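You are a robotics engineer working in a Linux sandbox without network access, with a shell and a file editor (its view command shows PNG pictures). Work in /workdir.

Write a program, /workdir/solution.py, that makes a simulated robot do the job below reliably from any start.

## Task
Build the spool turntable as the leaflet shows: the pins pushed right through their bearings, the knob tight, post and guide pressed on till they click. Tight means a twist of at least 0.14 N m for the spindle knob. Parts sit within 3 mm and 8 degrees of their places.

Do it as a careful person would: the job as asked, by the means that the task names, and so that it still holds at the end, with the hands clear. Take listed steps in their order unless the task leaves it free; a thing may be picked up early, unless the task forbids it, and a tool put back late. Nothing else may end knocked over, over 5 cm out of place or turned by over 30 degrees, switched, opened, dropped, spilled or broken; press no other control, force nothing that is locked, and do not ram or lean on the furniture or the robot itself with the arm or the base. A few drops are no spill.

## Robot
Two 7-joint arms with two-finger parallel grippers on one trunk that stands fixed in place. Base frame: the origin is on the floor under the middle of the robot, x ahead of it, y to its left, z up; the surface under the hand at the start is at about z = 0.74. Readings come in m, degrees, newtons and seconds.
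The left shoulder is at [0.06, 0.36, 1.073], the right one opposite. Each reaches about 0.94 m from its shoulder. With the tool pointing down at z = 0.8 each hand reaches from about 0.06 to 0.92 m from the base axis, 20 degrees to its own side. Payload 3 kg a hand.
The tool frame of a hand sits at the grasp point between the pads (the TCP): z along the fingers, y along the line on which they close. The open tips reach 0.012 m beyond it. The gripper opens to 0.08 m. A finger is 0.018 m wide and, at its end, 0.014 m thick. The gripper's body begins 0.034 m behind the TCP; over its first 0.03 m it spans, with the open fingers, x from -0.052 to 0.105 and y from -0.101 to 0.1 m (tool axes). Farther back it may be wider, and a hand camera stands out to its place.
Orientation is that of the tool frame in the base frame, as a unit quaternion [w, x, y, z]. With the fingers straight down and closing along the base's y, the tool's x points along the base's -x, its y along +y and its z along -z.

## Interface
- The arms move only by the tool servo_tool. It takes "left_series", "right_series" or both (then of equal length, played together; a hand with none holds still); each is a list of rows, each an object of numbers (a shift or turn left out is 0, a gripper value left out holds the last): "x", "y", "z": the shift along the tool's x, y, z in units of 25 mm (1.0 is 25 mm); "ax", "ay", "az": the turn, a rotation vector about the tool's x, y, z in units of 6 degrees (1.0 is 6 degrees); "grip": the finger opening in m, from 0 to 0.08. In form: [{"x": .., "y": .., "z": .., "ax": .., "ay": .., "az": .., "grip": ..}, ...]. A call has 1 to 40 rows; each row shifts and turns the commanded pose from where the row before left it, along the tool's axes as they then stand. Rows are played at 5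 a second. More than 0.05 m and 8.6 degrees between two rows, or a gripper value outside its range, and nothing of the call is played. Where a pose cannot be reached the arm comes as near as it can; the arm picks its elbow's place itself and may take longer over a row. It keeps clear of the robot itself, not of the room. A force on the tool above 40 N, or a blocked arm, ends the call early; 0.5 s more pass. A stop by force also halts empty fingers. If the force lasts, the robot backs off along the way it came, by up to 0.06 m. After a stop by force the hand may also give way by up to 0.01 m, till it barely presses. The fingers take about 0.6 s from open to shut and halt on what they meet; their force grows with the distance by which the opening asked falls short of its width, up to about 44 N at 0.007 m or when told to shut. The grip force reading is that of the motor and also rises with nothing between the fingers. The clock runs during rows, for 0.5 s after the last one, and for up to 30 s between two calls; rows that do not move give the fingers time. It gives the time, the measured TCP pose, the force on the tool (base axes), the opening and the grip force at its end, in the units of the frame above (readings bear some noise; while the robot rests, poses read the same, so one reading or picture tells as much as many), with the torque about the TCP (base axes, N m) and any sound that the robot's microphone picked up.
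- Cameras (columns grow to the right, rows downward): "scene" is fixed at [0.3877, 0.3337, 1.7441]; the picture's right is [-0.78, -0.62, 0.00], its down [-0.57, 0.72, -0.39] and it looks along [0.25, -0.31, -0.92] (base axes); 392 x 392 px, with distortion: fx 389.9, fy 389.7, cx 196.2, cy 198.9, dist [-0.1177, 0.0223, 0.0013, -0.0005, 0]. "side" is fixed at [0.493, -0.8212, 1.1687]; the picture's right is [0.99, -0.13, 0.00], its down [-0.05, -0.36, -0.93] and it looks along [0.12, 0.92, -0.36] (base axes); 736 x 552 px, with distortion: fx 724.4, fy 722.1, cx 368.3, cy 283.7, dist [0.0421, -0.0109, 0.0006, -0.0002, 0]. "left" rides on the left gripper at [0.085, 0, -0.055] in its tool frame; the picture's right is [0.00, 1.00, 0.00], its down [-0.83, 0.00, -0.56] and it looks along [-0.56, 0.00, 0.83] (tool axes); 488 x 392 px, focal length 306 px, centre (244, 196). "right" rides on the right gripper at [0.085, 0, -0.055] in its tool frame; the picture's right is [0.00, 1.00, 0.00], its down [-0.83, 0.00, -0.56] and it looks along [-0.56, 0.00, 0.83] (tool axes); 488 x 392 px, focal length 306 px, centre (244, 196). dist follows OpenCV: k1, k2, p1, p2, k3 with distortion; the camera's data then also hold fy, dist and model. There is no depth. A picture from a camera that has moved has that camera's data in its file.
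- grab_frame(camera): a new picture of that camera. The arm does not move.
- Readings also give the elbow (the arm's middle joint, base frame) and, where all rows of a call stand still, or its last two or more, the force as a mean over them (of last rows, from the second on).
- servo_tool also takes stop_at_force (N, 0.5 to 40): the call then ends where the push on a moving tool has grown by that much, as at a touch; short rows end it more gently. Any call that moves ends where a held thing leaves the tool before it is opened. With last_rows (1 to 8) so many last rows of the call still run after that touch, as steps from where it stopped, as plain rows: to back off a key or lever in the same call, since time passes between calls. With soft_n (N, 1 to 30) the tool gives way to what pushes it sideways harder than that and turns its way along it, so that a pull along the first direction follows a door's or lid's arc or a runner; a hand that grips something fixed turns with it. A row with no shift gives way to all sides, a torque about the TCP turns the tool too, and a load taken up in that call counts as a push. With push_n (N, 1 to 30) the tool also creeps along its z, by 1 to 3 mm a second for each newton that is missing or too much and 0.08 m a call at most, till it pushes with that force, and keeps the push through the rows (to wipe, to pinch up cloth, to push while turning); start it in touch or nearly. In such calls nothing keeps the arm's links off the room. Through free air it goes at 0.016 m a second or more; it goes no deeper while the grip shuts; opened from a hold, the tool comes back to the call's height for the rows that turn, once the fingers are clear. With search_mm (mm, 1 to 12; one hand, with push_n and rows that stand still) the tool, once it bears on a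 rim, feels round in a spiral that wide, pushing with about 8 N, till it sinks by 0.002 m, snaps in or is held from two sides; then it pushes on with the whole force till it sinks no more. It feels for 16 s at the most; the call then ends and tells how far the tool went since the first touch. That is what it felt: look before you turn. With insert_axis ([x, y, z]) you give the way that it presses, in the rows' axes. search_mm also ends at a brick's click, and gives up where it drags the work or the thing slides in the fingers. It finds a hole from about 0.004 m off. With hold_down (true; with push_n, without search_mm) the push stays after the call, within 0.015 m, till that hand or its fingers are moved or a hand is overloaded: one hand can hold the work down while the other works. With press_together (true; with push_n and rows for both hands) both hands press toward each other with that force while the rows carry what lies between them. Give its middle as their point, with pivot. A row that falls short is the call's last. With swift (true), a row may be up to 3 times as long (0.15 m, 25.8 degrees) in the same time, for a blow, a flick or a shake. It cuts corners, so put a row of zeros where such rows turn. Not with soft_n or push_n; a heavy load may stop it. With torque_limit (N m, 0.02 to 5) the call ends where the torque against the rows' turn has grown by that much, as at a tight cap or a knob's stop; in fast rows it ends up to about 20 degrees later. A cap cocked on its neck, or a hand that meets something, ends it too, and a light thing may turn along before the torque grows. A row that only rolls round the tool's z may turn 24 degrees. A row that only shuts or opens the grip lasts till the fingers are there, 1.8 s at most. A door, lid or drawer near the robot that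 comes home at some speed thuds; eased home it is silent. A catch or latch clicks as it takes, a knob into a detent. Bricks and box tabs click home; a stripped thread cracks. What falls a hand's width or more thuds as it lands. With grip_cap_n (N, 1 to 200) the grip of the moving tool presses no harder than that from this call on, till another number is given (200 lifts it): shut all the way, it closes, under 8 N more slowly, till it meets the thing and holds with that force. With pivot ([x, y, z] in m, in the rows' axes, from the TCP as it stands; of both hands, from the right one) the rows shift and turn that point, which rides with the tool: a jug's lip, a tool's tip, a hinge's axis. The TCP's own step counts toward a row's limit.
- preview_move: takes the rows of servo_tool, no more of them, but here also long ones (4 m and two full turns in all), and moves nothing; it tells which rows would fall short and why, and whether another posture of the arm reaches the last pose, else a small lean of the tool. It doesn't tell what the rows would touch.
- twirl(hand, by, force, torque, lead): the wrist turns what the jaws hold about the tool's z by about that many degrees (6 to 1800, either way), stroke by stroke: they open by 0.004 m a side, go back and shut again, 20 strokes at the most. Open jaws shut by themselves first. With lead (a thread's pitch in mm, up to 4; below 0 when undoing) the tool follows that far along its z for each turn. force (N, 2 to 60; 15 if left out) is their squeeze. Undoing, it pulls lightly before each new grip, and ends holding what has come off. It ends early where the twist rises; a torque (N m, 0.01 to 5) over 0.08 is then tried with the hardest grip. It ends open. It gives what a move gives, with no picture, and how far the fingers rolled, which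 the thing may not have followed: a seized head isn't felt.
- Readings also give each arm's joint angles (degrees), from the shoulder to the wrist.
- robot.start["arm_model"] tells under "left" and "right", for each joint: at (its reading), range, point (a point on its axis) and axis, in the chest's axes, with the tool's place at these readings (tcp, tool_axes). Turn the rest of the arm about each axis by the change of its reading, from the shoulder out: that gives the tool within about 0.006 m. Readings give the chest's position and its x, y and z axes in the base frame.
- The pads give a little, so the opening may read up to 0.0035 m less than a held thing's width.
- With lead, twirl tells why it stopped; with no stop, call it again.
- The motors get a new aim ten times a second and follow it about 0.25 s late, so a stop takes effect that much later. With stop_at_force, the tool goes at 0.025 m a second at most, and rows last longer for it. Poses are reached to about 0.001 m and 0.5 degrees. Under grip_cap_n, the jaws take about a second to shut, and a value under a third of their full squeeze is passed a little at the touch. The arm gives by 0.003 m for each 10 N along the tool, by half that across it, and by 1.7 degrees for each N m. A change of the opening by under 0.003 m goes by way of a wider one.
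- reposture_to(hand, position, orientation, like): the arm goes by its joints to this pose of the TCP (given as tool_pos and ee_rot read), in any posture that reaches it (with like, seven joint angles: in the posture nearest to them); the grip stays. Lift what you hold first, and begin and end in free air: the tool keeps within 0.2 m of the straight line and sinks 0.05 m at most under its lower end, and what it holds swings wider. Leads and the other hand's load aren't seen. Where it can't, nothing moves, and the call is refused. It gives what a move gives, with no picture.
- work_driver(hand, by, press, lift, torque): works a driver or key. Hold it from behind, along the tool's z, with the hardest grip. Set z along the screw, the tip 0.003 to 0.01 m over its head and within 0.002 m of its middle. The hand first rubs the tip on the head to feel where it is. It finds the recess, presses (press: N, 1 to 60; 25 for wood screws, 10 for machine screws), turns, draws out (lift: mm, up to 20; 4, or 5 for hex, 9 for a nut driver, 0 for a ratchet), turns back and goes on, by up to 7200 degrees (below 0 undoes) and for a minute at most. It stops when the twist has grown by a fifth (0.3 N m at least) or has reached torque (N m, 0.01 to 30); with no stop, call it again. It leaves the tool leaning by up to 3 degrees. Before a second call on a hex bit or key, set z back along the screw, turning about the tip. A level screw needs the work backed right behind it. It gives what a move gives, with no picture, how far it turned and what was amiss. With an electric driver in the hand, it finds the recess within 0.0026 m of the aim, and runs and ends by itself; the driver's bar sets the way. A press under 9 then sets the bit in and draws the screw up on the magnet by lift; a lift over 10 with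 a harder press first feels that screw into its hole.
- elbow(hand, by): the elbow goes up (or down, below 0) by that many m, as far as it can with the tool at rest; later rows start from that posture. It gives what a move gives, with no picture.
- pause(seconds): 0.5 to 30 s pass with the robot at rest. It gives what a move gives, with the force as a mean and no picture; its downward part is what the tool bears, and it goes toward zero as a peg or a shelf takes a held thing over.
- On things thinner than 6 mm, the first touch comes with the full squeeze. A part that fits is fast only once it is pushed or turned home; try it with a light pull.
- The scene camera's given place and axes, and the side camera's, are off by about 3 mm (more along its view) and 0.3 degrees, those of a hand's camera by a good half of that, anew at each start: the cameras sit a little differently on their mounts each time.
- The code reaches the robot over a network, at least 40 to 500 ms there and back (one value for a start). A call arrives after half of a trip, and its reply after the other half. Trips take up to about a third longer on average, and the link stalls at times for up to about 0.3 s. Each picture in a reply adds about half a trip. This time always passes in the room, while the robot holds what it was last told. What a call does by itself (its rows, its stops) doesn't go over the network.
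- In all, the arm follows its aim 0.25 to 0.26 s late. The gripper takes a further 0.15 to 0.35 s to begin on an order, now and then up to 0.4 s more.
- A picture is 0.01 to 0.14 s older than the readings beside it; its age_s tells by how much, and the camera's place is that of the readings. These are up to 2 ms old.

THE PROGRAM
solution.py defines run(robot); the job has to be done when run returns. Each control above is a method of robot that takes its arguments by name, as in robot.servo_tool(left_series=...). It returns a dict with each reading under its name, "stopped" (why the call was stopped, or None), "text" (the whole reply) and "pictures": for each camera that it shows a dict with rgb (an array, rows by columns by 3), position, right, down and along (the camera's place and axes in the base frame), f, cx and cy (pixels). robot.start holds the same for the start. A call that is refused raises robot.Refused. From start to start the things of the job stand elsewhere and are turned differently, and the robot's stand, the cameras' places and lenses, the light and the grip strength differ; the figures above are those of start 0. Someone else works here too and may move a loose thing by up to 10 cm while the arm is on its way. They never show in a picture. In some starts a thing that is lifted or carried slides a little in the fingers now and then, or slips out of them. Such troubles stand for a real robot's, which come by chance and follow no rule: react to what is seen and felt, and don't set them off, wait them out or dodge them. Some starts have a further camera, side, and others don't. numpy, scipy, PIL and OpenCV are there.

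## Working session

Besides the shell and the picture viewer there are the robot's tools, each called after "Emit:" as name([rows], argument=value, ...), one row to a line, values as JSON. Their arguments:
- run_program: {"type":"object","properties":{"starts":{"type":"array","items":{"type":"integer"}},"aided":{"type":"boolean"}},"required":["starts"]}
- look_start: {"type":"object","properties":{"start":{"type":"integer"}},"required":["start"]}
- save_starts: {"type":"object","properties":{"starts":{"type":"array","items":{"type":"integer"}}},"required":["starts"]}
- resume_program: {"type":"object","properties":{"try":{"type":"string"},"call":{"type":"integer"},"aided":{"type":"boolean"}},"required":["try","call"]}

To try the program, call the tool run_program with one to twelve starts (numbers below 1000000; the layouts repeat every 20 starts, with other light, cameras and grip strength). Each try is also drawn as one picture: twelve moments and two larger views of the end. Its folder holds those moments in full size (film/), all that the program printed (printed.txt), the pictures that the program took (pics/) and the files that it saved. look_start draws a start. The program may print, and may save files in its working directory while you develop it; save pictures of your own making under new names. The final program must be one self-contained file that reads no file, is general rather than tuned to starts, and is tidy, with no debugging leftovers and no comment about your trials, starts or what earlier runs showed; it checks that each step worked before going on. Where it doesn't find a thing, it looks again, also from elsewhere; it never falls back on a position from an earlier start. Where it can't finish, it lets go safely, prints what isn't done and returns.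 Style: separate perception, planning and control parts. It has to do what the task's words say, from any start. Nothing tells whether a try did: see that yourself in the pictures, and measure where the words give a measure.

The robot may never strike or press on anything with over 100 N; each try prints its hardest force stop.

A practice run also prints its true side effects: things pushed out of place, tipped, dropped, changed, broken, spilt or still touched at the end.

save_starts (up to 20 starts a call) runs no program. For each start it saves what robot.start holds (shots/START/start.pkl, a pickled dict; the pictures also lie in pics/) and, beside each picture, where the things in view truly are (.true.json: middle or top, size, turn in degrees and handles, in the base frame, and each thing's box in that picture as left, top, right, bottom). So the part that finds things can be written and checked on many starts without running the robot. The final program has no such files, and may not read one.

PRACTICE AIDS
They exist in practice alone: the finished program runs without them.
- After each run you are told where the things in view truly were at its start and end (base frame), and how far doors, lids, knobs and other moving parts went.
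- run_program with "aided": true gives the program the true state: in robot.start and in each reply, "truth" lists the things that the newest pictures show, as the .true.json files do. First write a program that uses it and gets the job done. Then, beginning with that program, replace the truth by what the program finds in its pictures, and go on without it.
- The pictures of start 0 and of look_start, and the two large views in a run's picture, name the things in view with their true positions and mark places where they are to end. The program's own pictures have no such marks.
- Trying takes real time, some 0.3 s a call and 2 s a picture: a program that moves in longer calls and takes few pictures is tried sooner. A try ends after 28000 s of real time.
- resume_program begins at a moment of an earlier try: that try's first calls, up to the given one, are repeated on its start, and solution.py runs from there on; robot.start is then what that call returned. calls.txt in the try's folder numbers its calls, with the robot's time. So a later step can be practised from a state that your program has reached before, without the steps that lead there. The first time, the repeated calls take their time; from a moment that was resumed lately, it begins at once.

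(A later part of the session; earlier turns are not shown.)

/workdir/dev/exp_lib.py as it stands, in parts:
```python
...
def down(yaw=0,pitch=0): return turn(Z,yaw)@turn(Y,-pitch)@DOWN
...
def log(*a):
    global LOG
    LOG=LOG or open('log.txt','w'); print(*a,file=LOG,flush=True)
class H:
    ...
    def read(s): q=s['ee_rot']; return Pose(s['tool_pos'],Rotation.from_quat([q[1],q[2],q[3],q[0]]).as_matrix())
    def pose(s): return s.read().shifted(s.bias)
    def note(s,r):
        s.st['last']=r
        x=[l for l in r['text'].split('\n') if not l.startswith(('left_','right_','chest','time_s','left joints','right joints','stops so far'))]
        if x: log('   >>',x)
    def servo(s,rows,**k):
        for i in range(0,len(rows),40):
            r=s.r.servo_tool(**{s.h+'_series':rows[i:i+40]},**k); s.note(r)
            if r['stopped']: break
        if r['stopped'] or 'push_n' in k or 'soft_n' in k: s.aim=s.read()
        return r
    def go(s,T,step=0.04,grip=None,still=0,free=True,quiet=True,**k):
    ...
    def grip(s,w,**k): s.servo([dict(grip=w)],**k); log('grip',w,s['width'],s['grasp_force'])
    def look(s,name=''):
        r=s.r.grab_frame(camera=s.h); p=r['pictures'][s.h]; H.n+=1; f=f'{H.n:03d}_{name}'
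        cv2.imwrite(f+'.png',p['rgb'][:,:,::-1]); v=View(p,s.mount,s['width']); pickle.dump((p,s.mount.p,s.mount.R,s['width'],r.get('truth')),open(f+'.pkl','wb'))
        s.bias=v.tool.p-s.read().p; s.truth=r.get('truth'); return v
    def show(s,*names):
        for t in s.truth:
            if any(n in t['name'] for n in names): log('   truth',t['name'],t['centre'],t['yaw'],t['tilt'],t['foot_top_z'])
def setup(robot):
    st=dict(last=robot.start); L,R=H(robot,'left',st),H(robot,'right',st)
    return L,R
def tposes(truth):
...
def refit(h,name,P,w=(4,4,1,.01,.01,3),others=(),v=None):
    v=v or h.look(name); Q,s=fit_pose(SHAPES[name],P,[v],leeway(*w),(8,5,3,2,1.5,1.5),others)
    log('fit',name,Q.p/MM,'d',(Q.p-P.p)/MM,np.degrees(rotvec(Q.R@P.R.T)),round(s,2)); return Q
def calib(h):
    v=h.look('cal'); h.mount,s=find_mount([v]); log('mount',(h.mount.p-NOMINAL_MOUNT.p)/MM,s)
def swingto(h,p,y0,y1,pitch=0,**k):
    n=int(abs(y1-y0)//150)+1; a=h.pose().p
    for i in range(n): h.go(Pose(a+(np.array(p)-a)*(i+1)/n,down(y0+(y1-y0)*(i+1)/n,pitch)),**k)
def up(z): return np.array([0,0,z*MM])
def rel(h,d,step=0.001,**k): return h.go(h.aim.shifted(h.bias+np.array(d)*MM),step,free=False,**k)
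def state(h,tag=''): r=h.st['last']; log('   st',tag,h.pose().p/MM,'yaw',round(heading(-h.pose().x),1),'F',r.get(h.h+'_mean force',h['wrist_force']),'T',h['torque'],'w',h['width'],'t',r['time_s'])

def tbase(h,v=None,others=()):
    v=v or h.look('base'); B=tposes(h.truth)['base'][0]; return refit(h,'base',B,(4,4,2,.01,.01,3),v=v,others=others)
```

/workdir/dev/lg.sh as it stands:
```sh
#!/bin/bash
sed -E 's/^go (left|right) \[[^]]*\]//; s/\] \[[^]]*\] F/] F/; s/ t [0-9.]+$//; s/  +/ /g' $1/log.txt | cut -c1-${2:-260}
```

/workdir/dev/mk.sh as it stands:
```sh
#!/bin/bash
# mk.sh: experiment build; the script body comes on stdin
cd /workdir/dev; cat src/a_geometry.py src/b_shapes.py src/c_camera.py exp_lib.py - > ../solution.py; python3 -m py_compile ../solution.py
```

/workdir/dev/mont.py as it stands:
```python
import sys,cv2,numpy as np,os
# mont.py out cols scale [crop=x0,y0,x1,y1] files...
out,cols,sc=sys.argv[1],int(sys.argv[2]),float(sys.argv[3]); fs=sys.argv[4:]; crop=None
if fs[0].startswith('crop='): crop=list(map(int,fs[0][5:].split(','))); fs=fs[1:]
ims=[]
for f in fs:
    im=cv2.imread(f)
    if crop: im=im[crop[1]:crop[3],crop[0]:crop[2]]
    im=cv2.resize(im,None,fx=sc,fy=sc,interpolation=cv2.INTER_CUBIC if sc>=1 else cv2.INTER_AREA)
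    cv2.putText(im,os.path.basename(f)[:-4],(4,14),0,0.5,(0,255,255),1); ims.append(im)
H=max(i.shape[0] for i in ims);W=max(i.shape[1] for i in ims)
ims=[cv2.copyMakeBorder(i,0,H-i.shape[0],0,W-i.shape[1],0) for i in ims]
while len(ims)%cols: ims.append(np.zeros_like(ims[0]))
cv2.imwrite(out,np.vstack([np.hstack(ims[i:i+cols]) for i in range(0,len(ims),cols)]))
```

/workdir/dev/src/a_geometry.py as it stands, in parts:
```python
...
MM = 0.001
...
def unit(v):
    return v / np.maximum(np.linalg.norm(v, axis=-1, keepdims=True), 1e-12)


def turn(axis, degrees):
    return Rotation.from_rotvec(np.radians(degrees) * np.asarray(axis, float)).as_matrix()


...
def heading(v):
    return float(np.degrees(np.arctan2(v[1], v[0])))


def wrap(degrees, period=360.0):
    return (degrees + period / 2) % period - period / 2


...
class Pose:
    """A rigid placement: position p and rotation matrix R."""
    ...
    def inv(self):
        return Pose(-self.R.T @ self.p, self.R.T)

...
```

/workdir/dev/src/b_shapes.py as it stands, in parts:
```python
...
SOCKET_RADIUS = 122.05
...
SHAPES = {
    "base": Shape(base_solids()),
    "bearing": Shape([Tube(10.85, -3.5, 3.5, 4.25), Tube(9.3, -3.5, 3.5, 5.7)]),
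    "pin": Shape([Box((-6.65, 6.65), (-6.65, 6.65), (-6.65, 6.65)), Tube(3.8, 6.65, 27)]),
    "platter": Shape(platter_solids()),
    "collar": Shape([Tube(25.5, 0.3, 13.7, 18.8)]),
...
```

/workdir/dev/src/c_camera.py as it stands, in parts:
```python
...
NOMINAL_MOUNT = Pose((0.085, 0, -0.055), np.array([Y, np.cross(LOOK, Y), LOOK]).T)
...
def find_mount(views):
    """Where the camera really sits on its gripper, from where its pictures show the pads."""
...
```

View /workdir/v/a.png

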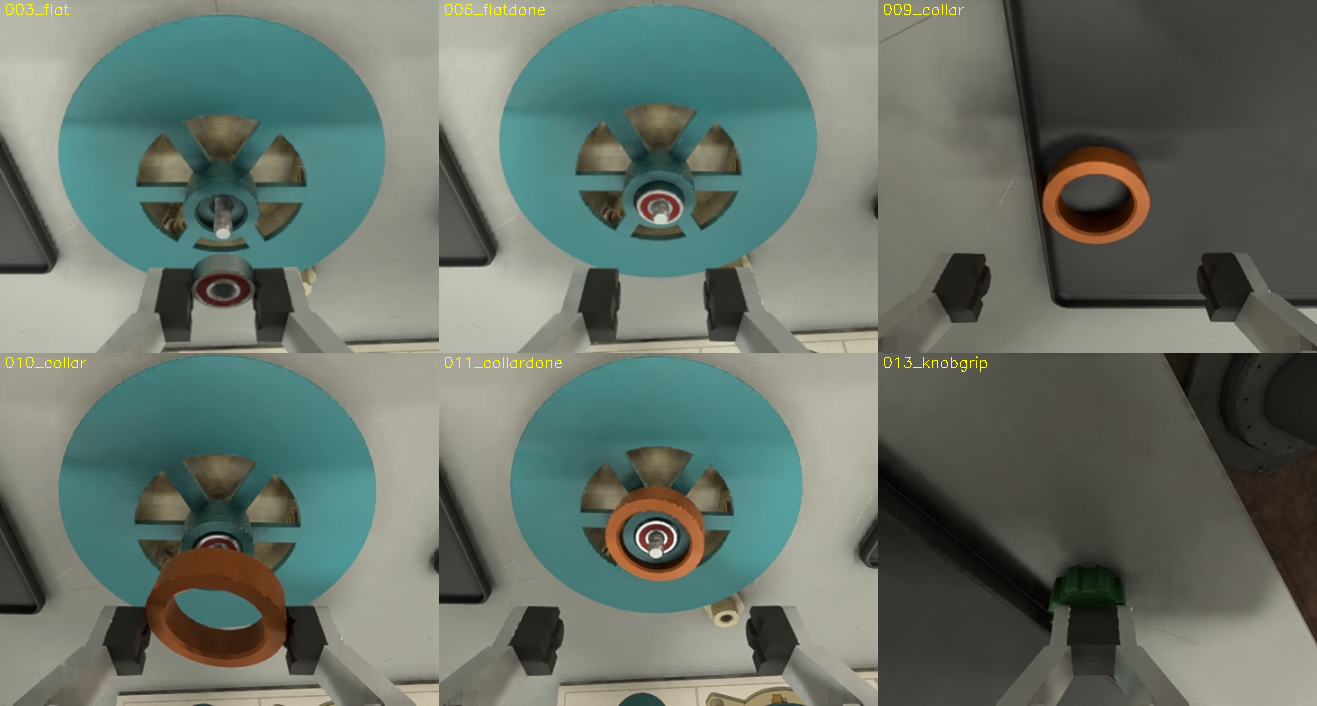

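```bash
cd /workdir/dev; tail -1 ../runs/010_start3/calls.txt; ./mk.sh <<'E'
def run(robot):
    L,R=setup(robot); PL=[(SHAPES['platter'],Pose([0.509,-0.003,0.7723],turn(Z,-90)))]; B=Pose([0.509,-0.003,0.74])
    rel(R,[0,0,60],0.02)
    P=Pose([0.365,-0.287,0.74],turn(Z,30)); R.go(Pose(P.p+up(100),down(7)),grip=0.08); R.go(Pose(P.p+up(60),down(7))); calib(R); P=refit(R,'knob',P,(4,4,1,.01,.01,10)); yaw=heading(P.x)-22.5
    R.go(Pose(P.p+up(30),down(yaw)),grip=0.04); R.go(Pose(P.p+up(14.5),down(yaw)),0.003,stop_at_force=4); R.grip(0); held=R.pose().inv()@P; held.p[1]=0; R.look('knobgrip')
    rel(R,[0,0,100],0.02); swingto(R,B.p+up(120),yaw,200); R.go(Pose(B.p+up(105),down(200))); v=R.look('knob')
    P=refit(R,'knob',v.tool@held,(2,2,2,3,3,10),v=v); held=v.tool.inv()@P; log('held',held.p/MM); Q=refit(R,'platter',PL[0][1],(3,3,3,1,1,10),v=v,others=[(SHAPES['knob'],P)]); B.p[:2]=Q.p[:2]
    for z in (74,70,68): R.go(Pose(B.p+up(z)-down(200)@held.p,down(200)),0.005,quiet=False)
    rel(R,[0,0,-10],stop_at_force=3); state(R); R.look('knobon'); R.show('knob','base')
    for i in range(3):
        R.servo([dict(az=2)]*6+[{}]*2,push_n=5); state(R)
    R.look('knobturned'); R.show('knob','base')
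E
```

```text
288 400.8 s grab_frame
```

Emit:
resume_program(try="010_start3", call=288, aided=true)

```text
start 3: the program ran to its end; ended at 434 s after 23 calls; force stops 2, the hardest at 40 N; side effects: tt knob is still touched; picture: runs/011_start3/film.png
truly, at the start (base frame, m): turntable base middle [0.535, 0.011, 0.772], turned 30.0 degrees; ball bearing middle [0.539, 0.399, 0.757], turned -6.0 degrees; axle pin middle [0.449, 0.407, 0.753], turned 174.0 degrees; ball bearing middle [0.533, 0.344, 0.757], turned -6.0 degrees; axle pin middle [0.444, 0.353, 0.753], turned 174.0 degrees; ball bearing middle [0.528, 0.289, 0.757], turned -6.0 degrees; axle pin middle [0.438, 0.298, 0.753], turned 174.0 degrees; spool platter middle [0.498, -0.235, 0.756], turned -90.0 degrees; ball bearing middle [0.478, 0.254, 0.749], turned -96.0 degrees; spool collar middle [0.508, -0.394, 0.753], turned 178.0 degrees; spindle knob middle [0.363, -0.287, 0.746], turned 21.0 degrees; guide post middle [0.521, 0.204, 0.777], turned -96.0 degrees; filament guide middle [0.426, 0.179, 0.762], turned 160.0 degrees; platter tray middle [0.498, -0.28, 0.746], turned -90.0 degrees; bearing tray middle [0.471, 0.305, 0.748], turned -96.0 degrees; turntable leaflet middle [0.835, 0.098, 0.873], turned -85.0 degrees
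truly, at the end (base frame, m): turntable base middle [0.535, 0.01, 0.772], turned 29.0 degrees; ball bearing middle [0.463, -0.029, 0.761], turned -61.0 degrees; axle pin middle [0.457, -0.032, 0.762], turned -61.0 degrees; axle pin middle [0.559, -0.035, 0.762], turned 59.0 degrees; spool platter middle [0.509, -0.004, 0.782], turned -91.0 degrees; ball bearing middle [0.509, -0.004, 0.79], turned -86.0 degrees; spool collar middle [0.509, -0.003, 0.784], turned 175.0 degrees; spindle knob middle [0.509, -0.004, 0.807], turned -2.0 degrees; guide post middle [0.521, 0.204, 0.777], turned -95.0 degrees; filament guide middle [0.426, 0.179, 0.762], turned 160.0 degrees; bearing tray middle [0.471, 0.305, 0.748], turned -96.0 degrees; platter tray middle [0.493, -0.286, 0.746], turned -91.0 degrees; turntable leaflet middle [0.835, 0.098, 0.873], turned -85.0 degrees; green wiping cloth middle [0.456, 0.732, 0.763], its own corners [[0.416, 0.837, 0.742], [0.421, 0.75, 0.741], [0.52, 0.653, 0.741], [0.428, 0.778, 0.764]], 18% lying open
```

```bash
cd /workdir; dev/lg.sh runs/011_start3 220| grep -v "tray\|\] .* 90 \["
```

```text
mount [ 0.4 1.4 -0.5] 0.9404761904761905
fit knob [ 364.6 -287.1 740. ] d [-0.4 -0.1 -0. ] [-0. -0. 0.] 0.7
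grip 0 0.0286 28.4
fit knob [509.6 -2.5 828.1] d [-0.8 -0.4 -1.1] [ 0.6 -0.5 -0.7] 0.64
held [-0.1 0.1 16. ]
fit platter [508.9 -3. 772.1] d [-0.1 -0. -0.2] [ 0.2 0. -0.9] 0.64
 err [-1.1 -0.3 -1.2] F [-0.1, -0.5, -0.4]
 err [ 0.3 -0.8 0.2] F [0.2, -0.1, -0.3]
 err [ 0.3 -0.8 0.1] F [-0.5, -0.9, -0.1]
 >> ["stopped in row 9 (right hand): the force on the tool changed by as much as was asked; the commanded pose now lies on the row's line, as far along as the tool got"]
 st [508.6 -3.6 817.5] yaw -159.8 F [0.3, 0.7, -0.8] T [-0.01, 0.01, 0.02] w 0.0286
 truth turntable base [0.535, 0.01, 0.772] 29.0 0 [0.74, 0.805]
 truth spindle knob [0.509, -0.004, 0.808] -146.0 0 [0.802, 0.815]
 st [508.9 -3.7 817.4] yaw 127.9 F [-0.02, -3.16, 5.25] T [-0.02, 0.06, 0.03] w 0.0286
 st [508.7 -3.6 817.2] yaw 56.1 F [-1.79, -1.76, 4.79] T [0.02, 0.05, -0.01] w 0.0286
 st [508.7 -3.5 817. ] yaw -16.1 F [-1.43, -0.95, 4.72] T [-0.02, 0.04, -0.03] w 0.0286
 truth turntable base [0.535, 0.01, 0.772] 29.0 0 [0.74, 0.805]
 truth spindle knob [0.509, -0.004, 0.807] -2.0 0 [0.801, 0.814]
```

```bash
cd /workdir/dev; tail -1 ../runs/011_start3/calls.txt; ./mk.sh <<'E'
def run(robot):
    L,R=setup(robot)
    for i in range(5):
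        r=robot.twirl(hand='right',by=900,force=20,lead=1.25); R.note(r); state(R); log({k:v for k,v in r.items() if not k.startswith(('left','right_','chest','text'))}); R.look('tw'); R.show('knob','base')
        if r['stopped'] or 'twist' in r['text']: break
E
```

```text
311 433.9 s grab_frame
```

Emit:
resume_program(try="011_start3", call=311, aided=true)

```text
start 3: the program ran to its end; ended at 635 s after 6 calls; force stops 0; side effects: none; picture: runs/012_start3/film.png
truly, at the start (base frame, m): turntable base middle [0.535, 0.011, 0.772], turned 30.0 degrees; ball bearing middle [0.539, 0.399, 0.757], turned -6.0 degrees; axle pin middle [0.449, 0.407, 0.753], turned 174.0 degrees; ball bearing middle [0.533, 0.344, 0.757], turned -6.0 degrees; axle pin middle [0.444, 0.353, 0.753], turned 174.0 degrees; ball bearing middle [0.528, 0.289, 0.757], turned -6.0 degrees; axle pin middle [0.438, 0.298, 0.753], turned 174.0 degrees; spool platter middle [0.498, -0.235, 0.756], turned -90.0 degrees; ball bearing middle [0.478, 0.254, 0.749], turned -96.0 degrees; spool collar middle [0.508, -0.394, 0.753], turned 178.0 degrees; spindle knob middle [0.363, -0.287, 0.746], turned 21.0 degrees; guide post middle [0.521, 0.204, 0.777], turned -96.0 degrees; filament guide middle [0.426, 0.179, 0.762], turned 160.0 degrees; platter tray middle [0.498, -0.28, 0.746], turned -90.0 degrees; bearing tray middle [0.471, 0.305, 0.748], turned -96.0 degrees; turntable leaflet middle [0.835, 0.098, 0.873], turned -85.0 degrees
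truly, at the end (base frame, m): turntable base middle [0.545, -0.02, 0.772], turned -126.0 degrees; ball bearing middle [0.594, 0.046, 0.761], turned 144.0 degrees; axle pin middle [0.598, 0.052, 0.762], turned 144.0 degrees; axle pin middle [0.504, 0.011, 0.762], turned -96.0 degrees; spool platter middle [0.563, 0.004, 0.782], turned 115.0 degrees; ball bearing middle [0.563, 0.004, 0.79], turned 121.0 degrees; spool collar middle [0.564, 0.004, 0.784], turned 21.0 degrees; spindle knob middle [0.563, 0.004, 0.801], turned 59.0 degrees; guide post middle [0.521, 0.204, 0.777], turned -95.0 degrees; filament guide middle [0.426, 0.179, 0.762], turned 160.0 degrees; bearing tray middle [0.471, 0.305, 0.748], turned -96.0 degrees; platter tray middle [0.49, -0.306, 0.746], turned -90.0 degrees; turntable leaflet middle [0.835, 0.098, 0.873], turned -85.0 degrees; green wiping cloth middle [0.456, 0.732, 0.763], its own corners [[0.416, 0.837, 0.742], [0.421, 0.75, 0.741], [0.52, 0.653, 0.741], [0.428, 0.778, 0.764]], 18% lying open
```

```bash
cd /workdir; dev/lg.sh runs/012_start3 520| grep -v "tray\|\] .* 90 \["
```

```text
 >> ['fingers rolled: 900.0', 'strokes: 6']
 st [507.3 -6.1 814.9] yaw -16.9 F [0.39, -0.41, 0.12] T [-0.01, 0.02, 0.04] w 0.0448
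{'stopped': None, 'time_s': 496.6, 'stops so far': '2, the hardest at 40 N', 'fingers rolled': 900.0, 'strokes': 6, 'truth': [{'name': 'turntable base', 'centre': [0.536, -0.013, 0.772], 'size': [0.216, 0.152, 0.065], 'yaw': -12.0, 'tilt': 0, 'foot_top_z': [0.74, 0.805]}, {'name': 'ball bearing', 'centre': [0.456, 0.004, 0.761], 'size': [0.022, 0.022, 0.007], 'yaw': -102.0, 'tilt': 90, 'foot_top_z': [0.749, 0.774]}, {'name': 'axle pin', 'centre': [0.449, 0.005, 0.762], 'size': [0.014, 0.014, 0.035], 'yaw': -102.0, 
 truth turntable base [0.536, -0.013, 0.772] -12.0 0 [0.74, 0.805]
 truth spindle knob [0.507, -0.007, 0.804] 177.0 0 [0.798, 0.811]
 >> ['fingers rolled: 900.0', 'strokes: 6']
 st [507. -8.6 811.2] yaw -17.5 F [-0.49, 0.09, 0.01] T [-0.02, -0.01, 0.0] w 0.0448
{'stopped': None, 'time_s': 560.4, 'stops so far': '2, the hardest at 40 N', 'fingers rolled': 900.0, 'strokes': 6, 'truth': [{'name': 'turntable base', 'centre': [0.535, -0.017, 0.772], 'size': [0.216, 0.152, 0.065], 'yaw': -15.0, 'tilt': 0, 'foot_top_z': [0.74, 0.805]}, {'name': 'ball bearing', 'centre': [0.543, 0.028, 0.761], 'size': [0.022, 0.022, 0.007], 'yaw': -46.0, 'tilt': 90, 'foot_top_z': [0.749, 0.774]}, {'name': 'axle pin', 'centre': [0.549, 0.033, 0.762], 'size': [0.014, 0.014, 0.035], 'yaw': 134.0, 't
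 truth turntable base [0.535, -0.017, 0.772] -15.0 0 [0.74, 0.805]
 truth spindle knob [0.506, -0.009, 0.801] -2.0 0 [0.795, 0.808]
 >> ['fingers rolled: 800.0', 'strokes: 5', 'stopped: the grip shut on nothing']
 st [504.4 -8.3 810.8] yaw 82.1 F [-0.21, 0.09, 0.07] T [-0.01, 0.0, -0.04] w 0.0
{'stopped': 'the grip shut on nothing', 'time_s': 634.4, 'stops so far': '2, the hardest at 40 N', 'fingers rolled': 800.0, 'strokes': 5, 'truth': [{'name': 'turntable base', 'centre': [0.545, -0.02, 0.772], 'size': [0.216, 0.152, 0.065], 'yaw': -126.0, 'tilt': 0, 'foot_top_z': [0.74, 0.805]}, {'name': 'ball bearing', 'centre': [0.584, -0.044, 0.761], 'size': [0.022, 0.022, 0.007], 'yaw': -156.0, 'tilt': 90, 'foot_top_z': [0.749, 0.774]}, {'name': 'axle pin', 'centre': [0.587, -0.051, 0.762], 'size': [0.014, 0.014,
 truth turntable base [0.545, -0.02, 0.772] -126.0 0 [0.74, 0.805]
 truth spindle knob [0.563, 0.004, 0.801] 59.0 0 [0.794, 0.807]
```

```bash
cd /workdir/dev; ./mk.sh <<'E'
def run(robot):
    L,R=setup(robot); c=R.pose().p.copy()
    def back(to):
        y=wrap(heading(-R.pose().x)-75)+75; n=int((to-y)//45); R.grip(0.04); z=R.pose().p[2]
        R.go(Pose([c[0],c[1],z],down(y))); R.servo([dict(az=-3.75)]*(2*n)); R.aim=Pose(R.aim.p,R.aim.R@turn(Z,-45*n)); R.go(Pose([c[0],c[1],z],down(y+45*n)),quiet=False); R.grip(0); return y+45*n
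    for i in range(12):
        y=back(215); r=R.servo([{}]*2+[dict(az=3.75)]*12+[{}]*2,push_n=8,torque_limit=0.08); state(R); R.look('tw'); R.show('knob','base')
        if r['stopped']: break
    back(170)
    R.servo([{}]*5,push_n=20); state(R)
    for i in range(40):
        r=R.servo([dict(az=0.4)]*2+[{}]*4,push_n=20); state(R)
        if r['stopped']: break
    R.look('tw'); R.show('knob','base')
E
```

```text
(no output)
```

Emit:
resume_program(try="011_start3", call=311, aided=true)

```text
start 3: the program crashed; ended at 495 s after 37 calls; force stops 0; side effects: tt collar is still touched; picture: runs/013_start3/film.png
truly, at the start (base frame, m): turntable base middle [0.535, 0.011, 0.772], turned 30.0 degrees; ball bearing middle [0.539, 0.399, 0.757], turned -6.0 degrees; axle pin middle [0.449, 0.407, 0.753], turned 174.0 degrees; ball bearing middle [0.533, 0.344, 0.757], turned -6.0 degrees; axle pin middle [0.444, 0.353, 0.753], turned 174.0 degrees; ball bearing middle [0.528, 0.289, 0.757], turned -6.0 degrees; axle pin middle [0.438, 0.298, 0.753], turned 174.0 degrees; spool platter middle [0.498, -0.235, 0.756], turned -90.0 degrees; ball bearing middle [0.478, 0.254, 0.749], turned -96.0 degrees; spool collar middle [0.508, -0.394, 0.753], turned 178.0 degrees; spindle knob middle [0.363, -0.287, 0.746], turned 21.0 degrees; guide post middle [0.521, 0.204, 0.777], turned -96.0 degrees; filament guide middle [0.426, 0.179, 0.762], turned 160.0 degrees; platter tray middle [0.498, -0.28, 0.746], turned -90.0 degrees; bearing tray middle [0.471, 0.305, 0.748], turned -96.0 degrees; turntable leaflet middle [0.835, 0.098, 0.873], turned -85.0 degrees
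truly, at the end (base frame, m): turntable base middle [0.535, 0.01, 0.772], turned 29.0 degrees; ball bearing middle [0.463, -0.029, 0.761], turned -61.0 degrees; axle pin middle [0.457, -0.033, 0.762], turned -61.0 degrees; axle pin middle [0.56, -0.035, 0.762], turned -121.0 degrees; spool platter middle [0.509, -0.004, 0.782], turned -93.0 degrees; ball bearing middle [0.509, -0.004, 0.79], turned -86.0 degrees; spool collar middle [0.509, -0.003, 0.784], turned -25.0 degrees; spindle knob middle [0.509, -0.004, 0.804], turned -2.0 degrees; guide post middle [0.521, 0.204, 0.777], turned -95.0 degrees; filament guide middle [0.426, 0.179, 0.762], turned 160.0 degrees; bearing tray middle [0.471, 0.305, 0.748], turned -96.0 degrees; platter tray middle [0.493, -0.286, 0.746], turned -91.0 degrees; turntable leaflet middle [0.835, 0.098, 0.873], turned -85.0 degrees; green wiping cloth middle [0.456, 0.732, 0.763], its own corners [[0.416, 0.837, 0.742], [0.421, 0.75, 0.741], [0.52, 0.653, 0.741], [0.428, 0.778, 0.764]], 18% lying open
Traceback (most recent call last):
  File "solution.py", line 559, in run
    back(170)
    ~~~~^^^^^
  File "solution.py", line 555, in back
    R.go(Pose([c[0],c[1],z],down(y))); R.servo([dict(az=-3.75)]*(2*n)); R.aim=Pose(R.aim.p,R.aim.R@turn(Z,-45*n)); R.go(Pose([c[0],c[1],z],down(y+45*n)),quiet=False); R.grip(0); return y+45*n
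                                       ~~~~~~~^^^^^^^^^^^^^^^^^^^^^^^^
  File "solution.py", line 499, in servo
    if r['stopped'] or 'push_n' in k or 'soft_n' in k: s.aim=s.read()
       ^
UnboundLocalError: cannot access local variable 'r' where it is not associated with a value
```

```bash
cd /workdir; dev/lg.sh runs/013_start3 260| grep -v "tray\|grip 0.04\|err"
```

```text
grip 0 0.0293 28.2
 st [508.9 -4. 814.8] yaw -60.9 F [-1.29, -3.56, 7.16] T [-0.01, 0.02, 0.04] w 0.0293
 truth turntable base [0.535, 0.01, 0.772] 29.0 0 [0.74, 0.805]
 truth spindle knob [0.509, -0.004, 0.806] 88.0 0 [0.8, 0.813]
grip 0 0.029 28.2
 st [509. -3.7 811.9] yaw -61.0 F [-1.95, -4.19, 7.44] T [-0.04, 0.03, -0.04] w 0.029
 truth turntable base [0.535, 0.011, 0.772] 29.0 0 [0.74, 0.805]
 truth spindle knob [0.509, -0.004, 0.806] 178.0 0 [0.799, 0.812]
grip 0 0.0294 27.4
 st [509.4 -3.9 808.5] yaw -61.0 F [-2.69, -3.28, 9.07] T [-0.05, 0.04, 0.01] w 0.0294
 truth turntable base [0.535, 0.011, 0.772] 29.0 0 [0.74, 0.805]
 truth spindle knob [0.509, -0.004, 0.805] -92.0 0 [0.798, 0.811]
grip 0 0.0295 28.3
 st [509.1 -4.2 805.3] yaw -61.1 F [-2.19, -2.1, 8.15] T [-0.05, 0.02, -0.03] w 0.0295
 truth turntable base [0.535, 0.01, 0.772] 29.0 0 [0.74, 0.805]
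 truth spindle knob [0.509, -0.004, 0.804] -2.0 0 [0.797, 0.81]
grip 0 0.035 28.0
 >> ['stopped in row 3 (right hand): the torque grew by the amount asked; the commanded pose is now the measured one']
 st [508.5 -4. 803.3] yaw -151.4 F [0.1, 0.0, 0.8] T [-0.01, 0.03, 0.05] w 0.0348
 truth turntable base [0.535, 0.01, 0.772] 29.0 0 [0.74, 0.805]
 truth spindle knob [0.509, -0.004, 0.804] -2.0 0 [0.797, 0.81]
```

```bash
cd /workdir/dev; ./mk.sh <<'E'
def run(robot):
    L,R=setup(robot); c=R.pose().p.copy()
    def back(to):
        y=wrap(heading(-R.pose().x)-75)+75; n=int((to-y)//45); z=R.pose().p[2]; R.servo([dict(z=-0.1)]); R.grip(0.04); R.aim=R.read(); log('dz',(R.pose().p[2]-z)/MM)
        R.go(Pose([c[0],c[1],z],down(y)))
        if n: R.servo([dict(az=-3.75*np.sign(n))]*(2*abs(n)))
        R.aim=Pose(R.aim.p,R.aim.R@turn(Z,-45*n)); R.go(Pose([c[0],c[1],z],down(y+45*n)),quiet=False); R.grip(0); return y+45*n
    for i in range(12):
        y=back(215); r=R.servo([{}]*2+[dict(az=3.75)]*12+[{}]*2,push_n=8,torque_limit=0.08); state(R)
        if r['stopped']: break
    R.look('tw'); R.show('knob','base')
    back(170)
    R.servo([{}]*5,push_n=20); state(R)
    for i in range(30):
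        r=R.servo([dict(az=0.4)]*2+[{}]*4,push_n=20); log(round(heading(-R.pose().x),1),R['torque'],R['width'])
        if r['stopped']: break
        if i%6==5: R.look('tw'); R.show('knob','base')
E
```

```text
(no output)
```

Emit:
resume_program(try="011_start3", call=311, aided=true)

```text
start 3: the program ran to its end; ended at 601 s after 99 calls; force stops 0; side effects: tt platter is still touched; tt knob is still touched; picture: runs/014_start3/film.png
truly, at the start (base frame, m): turntable base middle [0.535, 0.011, 0.772], turned 30.0 degrees; ball bearing middle [0.539, 0.399, 0.757], turned -6.0 degrees; axle pin middle [0.449, 0.407, 0.753], turned 174.0 degrees; ball bearing middle [0.533, 0.344, 0.757], turned -6.0 degrees; axle pin middle [0.444, 0.353, 0.753], turned 174.0 degrees; ball bearing middle [0.528, 0.289, 0.757], turned -6.0 degrees; axle pin middle [0.438, 0.298, 0.753], turned 174.0 degrees; spool platter middle [0.498, -0.235, 0.756], turned -90.0 degrees; ball bearing middle [0.478, 0.254, 0.749], turned -96.0 degrees; spool collar middle [0.508, -0.394, 0.753], turned 178.0 degrees; spindle knob middle [0.363, -0.287, 0.746], turned 21.0 degrees; guide post middle [0.521, 0.204, 0.777], turned -96.0 degrees; filament guide middle [0.426, 0.179, 0.762], turned 160.0 degrees; platter tray middle [0.498, -0.28, 0.746], turned -90.0 degrees; bearing tray middle [0.471, 0.305, 0.748], turned -96.0 degrees; turntable leaflet middle [0.835, 0.098, 0.873], turned -85.0 degrees
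truly, at the end (base frame, m): turntable base middle [0.532, 0.019, 0.772], turned 42.0 degrees; ball bearing middle [0.471, -0.036, 0.761], turned -48.0 degrees; axle pin middle [0.465, -0.041, 0.761], turned -48.0 degrees; axle pin middle [0.565, -0.02, 0.761], turned 72.0 degrees; spool platter middle [0.509, -0.001, 0.782], turned -79.0 degrees; ball bearing middle [0.509, -0.001, 0.789], turned -74.0 degrees; spool collar middle [0.509, -0.001, 0.784], turned -172.0 degrees; spindle knob middle [0.509, -0.002, 0.801], turned -133.0 degrees; guide post middle [0.521, 0.204, 0.777], turned -95.0 degrees; filament guide middle [0.426, 0.179, 0.762], turned 160.0 degrees; bearing tray middle [0.471, 0.305, 0.748], turned -96.0 degrees; platter tray middle [0.493, -0.286, 0.746], turned -91.0 degrees; turntable leaflet middle [0.835, 0.098, 0.873], turned -85.0 degrees; green wiping cloth middle [0.456, 0.732, 0.763], its own corners [[0.416, 0.837, 0.742], [0.421, 0.75, 0.741], [0.52, 0.653, 0.741], [0.428, 0.778, 0.764]], 18% lying open
```

```bash
cd /workdir; dev/lg.sh runs/014_start3 260| grep -v "tray\|grip 0\|err"
```

```text
dz 0.0
 st [508.6 -3.7 815.9] yaw -60.7 F [-3.2, -2.12, 8.67] T [-0.04, 0.07, -0.02] w 0.0292
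dz -1.1999999999999789
 st [509. -3.8 814.7] yaw -60.9 F [-3.24, -1.65, 8.83] T [-0.05, 0.0, -0.02] w 0.0293
dz -0.9000000000000119
 st [508.9 -3.8 814. ] yaw -60.6 F [0.77, -3.75, 8.21] T [-0.07, 0.06, -0.04] w 0.0291
dz 0.0
 st [509.1 -4.1 811.5] yaw -61.0 F [0.11, -2.81, 7.81] T [-0.03, 0.05, 0.01] w 0.0295
dz 0.0
 st [508.8 -3.6 809.5] yaw -60.7 F [-3.62, -2.73, 9.29] T [0.03, -0.05, -0.04] w 0.029
dz -1.0000000000000009
 st [510.3 -2.7 809. ] yaw -60.5 F [-2.77, 3.99, 7.43] T [-0.08, 0.06, -0.03] w 0.0293
dz 0.0
 st [511.1 -5.9 806.1] yaw -60.8 F [2.82, -3.62, 8.03] T [0.0, 0.05, -0.07] w 0.0294
dz 0.09999999999998899
 >> ['stopped in row 5 (right hand): the torque grew by the amount asked; the commanded pose is now the measured one']
 st [507.4 -2.4 804.6] yaw 171.1 F [-0.2, -3.3, -0.3] T [-0.09, 0.0, -0.03] w 0.0294
 truth turntable base [0.53, 0.018, 0.773] 43.0 0 [0.74, 0.805]
 truth spindle knob [0.508, -0.002, 0.801] -124.0 0 [0.794, 0.807]
dz 2.7000000000000357
 st [510.3 -3.8 804.2] yaw 126.3 F [-5.96, -6.1, 17.65] T [-0.07, 0.16, 0.19] w 0.0289
121.4 [-0.06, 0.18, 0.29] 0.0289
117.2 [-0.08, 0.17, 0.51] 0.029
112.4 [-0.1, 0.15, 0.5] 0.0297
107.8 [-0.09, 0.18, 0.46] 0.0298
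102.6 [-0.07, 0.16, 0.32] 0.0297
97.9 [-0.01, 0.14, 0.34] 0.029
 truth turntable base [0.531, 0.018, 0.772] 42.0 0 [0.74, 0.805]
 truth spindle knob [0.509, -0.002, 0.801] -133.0 0 [0.794, 0.807]
93.0 [-0.06, 0.1, 0.35] 0.0285
88.7 [-0.05, 0.19, 0.6] 0.0287
83.7 [-0.07, 0.13, 0.58] 0.0289
78.9 [-0.06, 0.12, 0.42] 0.0295
73.7 [-0.08, 0.14, 0.41] 0.0294
68.8 [-0.05, 0.17, 0.31] 0.0292
 truth turntable base [0.531, 0.018, 0.772] 42.0 0 [0.74, 0.805]
 truth spindle knob [0.509, -0.002, 0.801] -133.0 0 [0.794, 0.807]
64.3 [-0.04, 0.17, 0.31] 0.0286
60.0 [-0.05, 0.14, 0.67] 0.0287
55.1 [-0.05, 0.13, 0.58] 0.0294
50.1 [-0.07, 0.01, 0.48] 0.0294
45.0 [-0.06, 0.11, 0.42] 0.0294
40.2 [-0.08, 0.08, 0.26] 0.0289
 truth turntable base [0.531, 0.019, 0.772] 42.0 0 [0.74, 0.805]
 truth spindle knob [0.509, -0.002, 0.801] -133.0 0 [0.794, 0.807]
35.0 [-0.12, 0.1, 0.1] 0.0287
30.9 [-0.1, 0.08, 0.53] 0.0286
26.0 [-0.09, 0.07, 0.47] 0.0289
21.2 [-0.13, 0.11, 0.45] 0.0293
16.6 [-0.11, 0.07, 0.43] 0.0294
11.4 [-0.15, 0.1, 0.3] 0.029
 truth turntable base [0.531, 0.019, 0.772] 42.0 0 [0.74, 0.805]
 truth spindle knob [0.509, -0.002, 0.801] -133.0 0 [0.794, 0.807]
6.4 [-0.09, 0.08, 0.17] 0.0288
1.8 [-0.22, 0.09, 0.42] 0.0287
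-2.8 [-0.23, 0.04, 0.52] 0.0289
-7.5 [-0.18, 0.15, 0.47] 0.029
-12.6 [-0.16, 0.13, 0.37] 0.0293
-17.6 [-0.19, 0.13, 0.27] 0.0292
 truth turntable base [0.532, 0.019, 0.772] 42.0 0 [0.74, 0.805]
 truth spindle knob [0.509, -0.002, 0.801] -133.0 0 [0.794, 0.807]
```

```bash
cd /workdir/dev; tail -1 ../runs/014_start3/calls.txt; ./mk.sh <<'E'
def run(robot):
    L,R=setup(robot); PL=[(SHAPES['platter'],Pose([0.509,-0.001,0.7723],turn(Z,-79)))]
    R.servo([dict(z=-0.2)]); R.grip(0.05); R.aim=R.read(); rel(R,[0,0,80],0.02); R.go(Pose([0.42,-0.40,1.0],down()))
    def press(n):
        for i in range(n):
            r=L.servo([dict(z=0.04)]+[{}]*4); log(round(L.pose().p[2]/MM,1),r.get('left_mean force'),[ (k,v) for k,v in r.items() if 'sound' in k or 'hear' in k])
            if r['stopped'] or r['left_mean force'][2]>32: break
    P=Pose([0.521,0.204,0.746]); L.go(Pose(P.p+up(140),down()),grip=0.08); L.go(Pose(P.p+up(95),down())); calib(L); P=refit(L,'post',P,(4,4,.1,.01,.01,.01))
    L.go(Pose(P.p+up(80),down()),grip=0.03); L.go(Pose(P.p+up(44),down()),0.003,stop_at_force=4); L.grip(0,grip_cap_n=200); held=L.pose().inv()@P; held.p[1]=0
    rel(L,[0,0,30],0.005); rel(L,[0,0,60],0.02); L.go(Pose([0.6,0.08,0.90],down())); v=L.look('post'); B=tbase(L,v,PL); P=refit(L,'post',v.tool@held,(2,2,2,3,3,.01),v=v); held=v.tool.inv()@P; log('held',held.p/MM)
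    S=B([SOCKET_RADIUS*MM,0,0])
    L.go(Pose(S+up(35)-down()@held.p,down())); v=L.look('post2'); B=refit(L,'base',B,v=v,others=PL+[(SHAPES['post'],v.tool@held)]); S=B([SOCKET_RADIUS*MM,0,0])
    for z in (28,24,22.5): L.go(Pose(S+up(z)-down()@held.p,down()),0.005,quiet=False)
    rel(L,[0,0,-16],stop_at_force=3); state(L); L.look('postin'); L.show('post'); press(25); L.look('postpressed'); L.show('post')
    L.go(L.pose()); L.servo([dict(z=-0.1)]*4+[{}]*3); state(L); L.servo([dict(z=-0.1)]*1+[{}]*3); state(L); L.look('pull'); L.show('post','base');L.servo([dict(z=0.1)]*1+[{}]*3)
    L.grip(0.03); L.aim=L.read(); rel(L,[0,0,80],0.02); L.look('postdone'); L.show('post','base')
    P=Pose([0.426,0.179,0.746],turn(Z,160)); L.go(Pose(P.p+up(130),down(-20)),grip=0.035); L.go(Pose(P.p+up(65),down(-20))); P=refit(L,'guide',P,(4,4,.1,.01,.01,10)); yaw=heading(-P.x)
    L.go(Pose(P.p+up(50),down(yaw))); L.go(Pose(P.p+up(15),down(yaw)),0.003,stop_at_force=4); L.grip(0); held=L.pose().inv()@P; held.p[1]=0
    rel(L,[0,0,110],0.02); yaw=heading(B.x); L.go(Pose(S+up(115),down(yaw))); v=L.look('guide'); B=tbase(L,v,PL); P=refit(L,'guide',v.tool@held,(2,2,2,3,3,5),v=v); held=v.tool.inv()@P; log('held',held.p/MM)
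    S=B([SOCKET_RADIUS*MM,0,0]); refit(L,'post',Pose(S+up(7.5)),(2,2,3,2,2,.01),v=v)
    for z in (80,75,73): L.go(Pose(S+up(z)-down(yaw)@held.p,down(yaw)),0.005,quiet=False)
    rel(L,[0,0,-18],stop_at_force=3); state(L); L.look('guidein'); L.show('guide'); press(25); L.look('guidepressed'); L.show('guide')
    L.servo([dict(z=-0.1)]*4+[{}]*3); state(L); L.grip(0.035); L.aim=L.read(); rel(L,[0,0,60],0.02); L.look('done'); L.show('guide','base')
E
```

```text
410 600.8 s grab_frame
```

Emit:
resume_program(try="014_start3", call=410, aided=true)

```text
start 3: the program ran to its end; ended at 747 s after 100 calls; force stops 1, the hardest at 40 N; side effects: none; picture: runs/015_start3/film.png
truly, at the start (base frame, m): turntable base middle [0.535, 0.011, 0.772], turned 30.0 degrees; ball bearing middle [0.539, 0.399, 0.757], turned -6.0 degrees; axle pin middle [0.449, 0.407, 0.753], turned 174.0 degrees; ball bearing middle [0.533, 0.344, 0.757], turned -6.0 degrees; axle pin middle [0.444, 0.353, 0.753], turned 174.0 degrees; ball bearing middle [0.528, 0.289, 0.757], turned -6.0 degrees; axle pin middle [0.438, 0.298, 0.753], turned 174.0 degrees; spool platter middle [0.498, -0.235, 0.756], turned -90.0 degrees; ball bearing middle [0.478, 0.254, 0.749], turned -96.0 degrees; spool collar middle [0.508, -0.394, 0.753], turned 178.0 degrees; spindle knob middle [0.363, -0.287, 0.746], turned 21.0 degrees; guide post middle [0.521, 0.204, 0.777], turned -96.0 degrees; filament guide middle [0.426, 0.179, 0.762], turned 160.0 degrees; platter tray middle [0.498, -0.28, 0.746], turned -90.0 degrees; bearing tray middle [0.471, 0.305, 0.748], turned -96.0 degrees; turntable leaflet middle [0.835, 0.098, 0.873], turned -85.0 degrees
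truly, at the end (base frame, m): turntable base middle [0.534, 0.022, 0.772], turned 40.0 degrees; ball bearing middle [0.47, -0.031, 0.761], turned -50.0 degrees; axle pin middle [0.465, -0.036, 0.762], turned -50.0 degrees; axle pin middle [0.566, -0.018, 0.762], turned 69.0 degrees; spool platter middle [0.51, 0.002, 0.782], turned -81.0 degrees; ball bearing middle [0.51, 0.002, 0.79], turned -79.0 degrees; spool collar middle [0.51, 0.003, 0.784], turned -174.0 degrees; spindle knob middle [0.511, 0.002, 0.801], turned -135.0 degrees; guide post middle [0.604, 0.08, 0.78], turned -98.0 degrees; filament guide middle [0.604, 0.08, 0.815], turned -139.0 degrees; turntable leaflet middle [0.835, 0.098, 0.873], turned -85.0 degrees; platter tray middle [0.493, -0.286, 0.746], turned -91.0 degrees; bearing tray middle [0.471, 0.305, 0.748], turned -96.0 degrees; printed pulley middle [0.398, -0.68, 0.753], turned -90.0 degrees; cable clip packet middle [0.498, -0.675, 0.753], turned -86.0 degrees; shipping label middle [0.636, -0.71, 0.815], turned -90.0 degrees
```

```bash
cd /workdir; dev/lg.sh runs/015_start3 200| grep -v "tray" | sed 's/ \[\]$//' | paste -sd'|' ; python3 dev/mont.py v/a.png 3 0.9 runs/015_start3/*_{post,post2,guide,done}.png
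```

```text
grip 0.05 0.0503 0.1|mount [ 0.8 -1.2 5.3] 1.0|fit post [522.3 204.4 746. ] d [1.3 0.4 0. ] [-0. 0. -0.] 0.71|grip 0 0.0141 28.0|fit base [508.7 0.6 738.9] d [ 0. 1.6 -1.1] [-0. -0. -1.4] 0.61|fit post [600.2 81.3 855.4] d [ 1.1 -0.3 -0.5] [-0.4 -0.2 0. ] 0.71|held [-0.3 -0.3 44.5]|fit base [510.6 -1.8 739.7] d [ 1.8 -2.3 0.8] [-0. -0. 1.6] 0.7| err [ 0.2 -0.8 -0.4] F [-0.7, -0.2, 0.3]| err [-0.7 0.4 -0.7] F [0.4, -0.3, -0.4]| err [-0.1 -0.3 -0.5] F [-0.5, 0.5, 0.1]| >> ["stopped in row 16 (left hand): the force on the tool changed by as much as was asked; the commanded pose now lies on the row's line, as far along as the tool got"]| st [601.7 79.6 793.2] yaw 0.0 F [0.5, 1.2, 1.0] T [0.05, 0.03, 0.01] w 0.0141| truth guide post [0.6, 0.08, 0.781] -96.0 0 [0.749, 0.812]|793.2 [1.85, 1.65, 1.94]| >> ['heard: snap']|792.2 [0.4, 1.49, 2.91] [('heard', 'snap')]|792.2 [-0.47, 1.43, 4.87]|792.1 [0.99, 2.81, 6.63]|792.1 [-1.84, 2.38, 9.28]|792.1 [-3.09, 3.32, 11.52]|792.1 [-3.78, 3.23, 13.78]|792.1 [-2.78, 4.72, 15.31]|792.1 [-3.3, 5.05, 17.17]|792.1 [-3.2, 4.8, 17.2]|792.1 [-2.51, 3.67, 18.83]|792.0 [-5.13, 3.48, 21.09]|792.0 [-4.01, 4.39, 22.96]|791.8 [-6.68, 3.92, 25.28]|791.7 [-4.63, 3.68, 26.65]|791.6 [-5.05, 4.21, 28.08]|788.0 [-2.3, 2.99, 23.68]|787.9 [-3.96, 6.03, 26.82]|787.9 [-4.58, 3.73, 26.86]|787.7 [-5.35, 4.04, 28.41]|784.4 [-2.3, 4.0, 24.42]|784.3 [-1.9, 2.84, 27.13]|784.2 [-2.75, 3.16, 29.29]|784.1 [-2.76, 3.19, 28.96]|780.4 [-0.67, 2.36, 23.47]| truth guide post [0.601, 0.078, 0.78] -97.0 0 [0.748, 0.811]| >> ['stopped in row 1 (left hand): the force on the tool passed its limit at 40 N (the readings are from after the stop); the commanded pose is now the measured one']| st [605.1 79. 784.4] yaw 0.2 F [0.0, -0.09, -4.06] T [0.33, -0.39, 0.04] w 0.0142|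 st [604.9 78.9 787.2] yaw 0.2 F [-0.36, 0.17, -4.01] T [0.3, -0.36, 0.01] w 0.0143| truth turntable base [0.531, 0.02, 0.778] 40.0 3 [0.738, 0.817]| truth guide post [0.601, 0.079, 0.79] -98.0 3 [0.758, 0.822]|grip 0.03 0.0304 0.0| truth turntable base [0.533, 0.021, 0.772] 40.0 0 [0.74, 0.805]| truth guide post [0.603, 0.08, 0.78] -98.0 0 [0.748, 0.811]|fit guide [427.8 179.4 746. ] d [1.8 0.4 0. ] [0. 0. 0.3] 0.7| >> ["stopped in row 12 (left hand): the force on the tool changed by as much as was asked; the commanded pose now lies on the row's line, as far along as the tool got"]|grip 0 0.0177 28.1|fit base [510.5 3. 739.4] d [ 0.5 1.3 -0.6] [ 0. 0. -0.6] 0.58|fit guide [600.9 78.5 835.3] d [-0. 0. 0.6] [ 1.3 -0.5 0.3] 0.71|held [-0.3 0.1 18.6]|fit post [605.6 81.3 745.1] d [ 0.7 0.9 -1.8] [-1.3 1.4 -0. ] 0.73| err [-0.1 0.3 -0.7] F [-0.4, -0.1, -0.4]| err [-0.6 1.8 -0.6] F [1.4, 0.0, 0.5]| err [-0.6 1.8 0.1] F [0.2, 0.0, -0.2]| >> ["stopped in row 6 (left hand): the force on the tool changed by as much as was asked; the commanded pose now lies on the row's line, as far along as the tool got"]| st [604.7 81.4 828.7] yaw 42.5 F [-0.4, -1.0, 0.3] T [-0.04, -0.01, -0.03] w 0.0177| truth guide post [0.603, 0.08, 0.78] -98.0 0 [0.748, 0.811]| truth filament guide [0.604, 0.081, 0.826] -138.0 1 [0.81, 0.843]|828.7 [-0.27, -0.71, 1.05]|828.0 [-0.35, -1.39, 1.33]|827.7 [-1.56, -2.38, 1.91]|825.4 [-0.38, -1.69, 0.83]|824.4 [-1.51, -2.03, 0.16]|823.3 [-0.56, -1.02, 0.06]|822.1 [-0.24, -0.55, 0.08]|821.1 [0.07, -0.22, -0.05]|819.8 [-0.08, -0.01, -0.23]|819.3 [-0.07, -0.23, -0.13]|819.2 [0.27, -0.14, -0.04]|818.8 [-0.19, 0.02, 1.61]| >> ['heard: snap']|817.5 [-0.66, 0.07, 1.19] [('heard', 'snap')]|817.5 [-1.03, 0.41, 2.67]|817.5 [-2.18, 1.27, 6.91]|817.5 [-2.91, 1.43, 8.86]|817.7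 [-5.04, 1.37, 11.38]|817.7 [-4.46, 2.23, 13.05]|817.7 [-4.05, 2.51, 13.1]|817.7 [-3.94, 1.51, 14.55]|817.7 [-4.63, 1.46, 16.32]|817.6 [-4.87, 1.71, 18.26]|817.5 [-5.7, 2.3, 20.17]|817.5 [-4.87, 1.99, 21.61]|817.5 [-6.29, 2.86, 24.35]| truth guide post [0.605, 0.08, 0.78] -98.0 1 [0.748, 0.811]| truth filament guide [0.605, 0.08, 0.815] -138.0 1 [0.798, 0.831]| st [605.1 80.7 817.6] yaw 42.2 F [1.56, -0.6, 3.53] T [-0.03, -0.09, -0.05] w 0.0177|grip 0.035 0.0349 0.1| truth turntable base [0.534, 0.022, 0.772] 40.0 0 [0.74, 0.805]| truth guide post [0.604, 0.08, 0.78] -98.0 0 [0.748, 0.811]| truth filament guide [0.604, 0.08, 0.815] -139.0 0 [0.798, 0.831]
```

View /workdir/v/a.png

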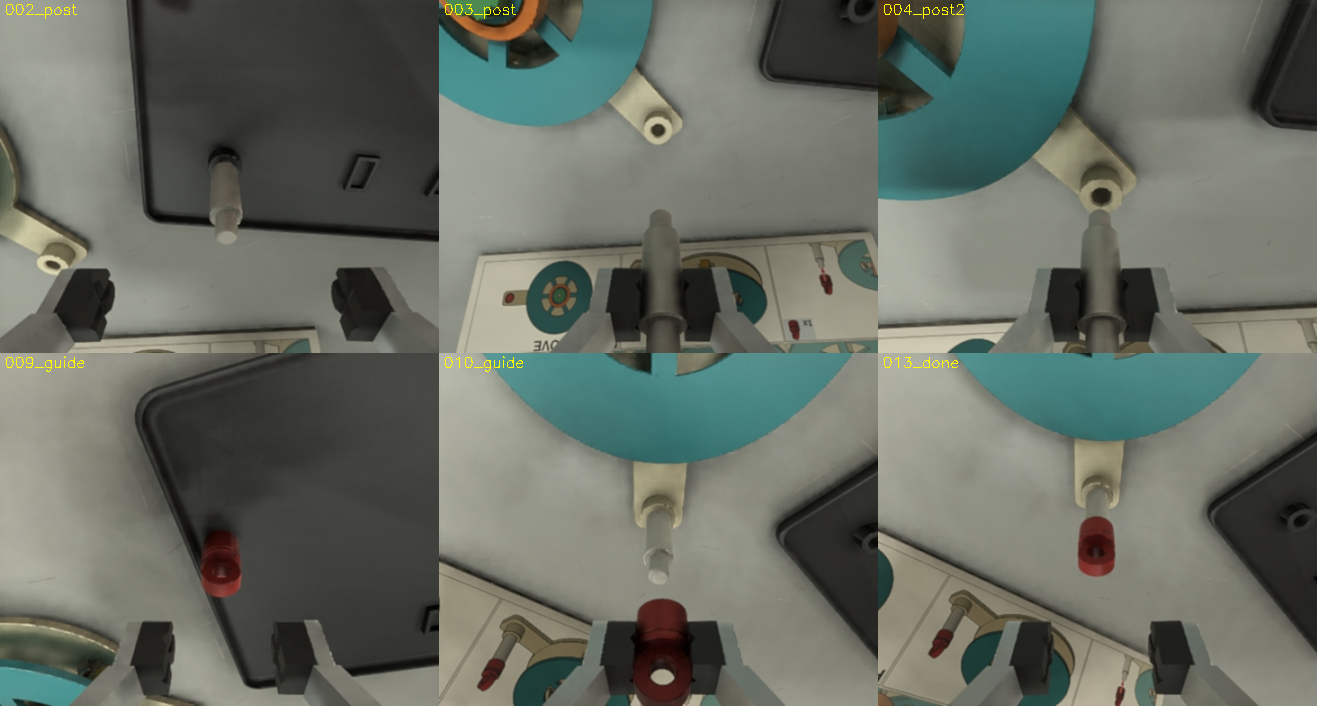

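```bash
cd /workdir/dev; ./mk.sh <<'E'
def run(robot):
    L,R=setup(robot); park=lambda s:Pose([0.34,0.54*s,1.04],down(0,10))
    R.go(park(-1)); seen={}
    def look(h,n):
        v=h.look(n); seen.update(tposes(h.truth)); log(n,h['joint angles'],h['elbow'])
    def close(h,name,i=0,pitch=20,dist=0.16):
        if name not in seen: return
        P=seen[name][i%len(seen[name])]; Rr=down(0,pitch); cam=Pose(R=Rr)@NOMINAL_MOUNT
        ray=unit(cam.z-0.15*cam.y); T=Pose(np.r_[P.p[:2],0.755]-dist*ray-cam.p,Rr)
        h.go(Pose(np.r_[T.p[:2],max(T.p[2],0.88)],Rr)); h.go(T); h.look('c_'+name); h.go(Pose(np.r_[T.p[:2],max(T.p[2],0.88)],Rr))
    for h,s in ((L,1),(R,-1)):
        for k,(x,y,z) in enumerate([(0.42,0.33,1.03),(0.44,0.14,1.03),(0.44,0.02,1.03),(0.58,0.33,1.0)]):
            if k==2 and s<0: continue
            h.go(Pose([x,y*s,z],down(0,10))); look(h,f's{h.h[0]}{k}')
            if k==0: h.mount,_=find_mount([h.look('cal')])
        if s>0:
            close(h,'bearing',0); close(h,'pin',1); close(h,'flat'); close(h,'post',dist=0.2); close(h,'guide'); close(h,'base',dist=0.25)
        else: close(h,'collar'); close(h,'knob'); close(h,'platter',dist=0.2)
        h.go(park(s))
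E
```

```text
(no output)
```

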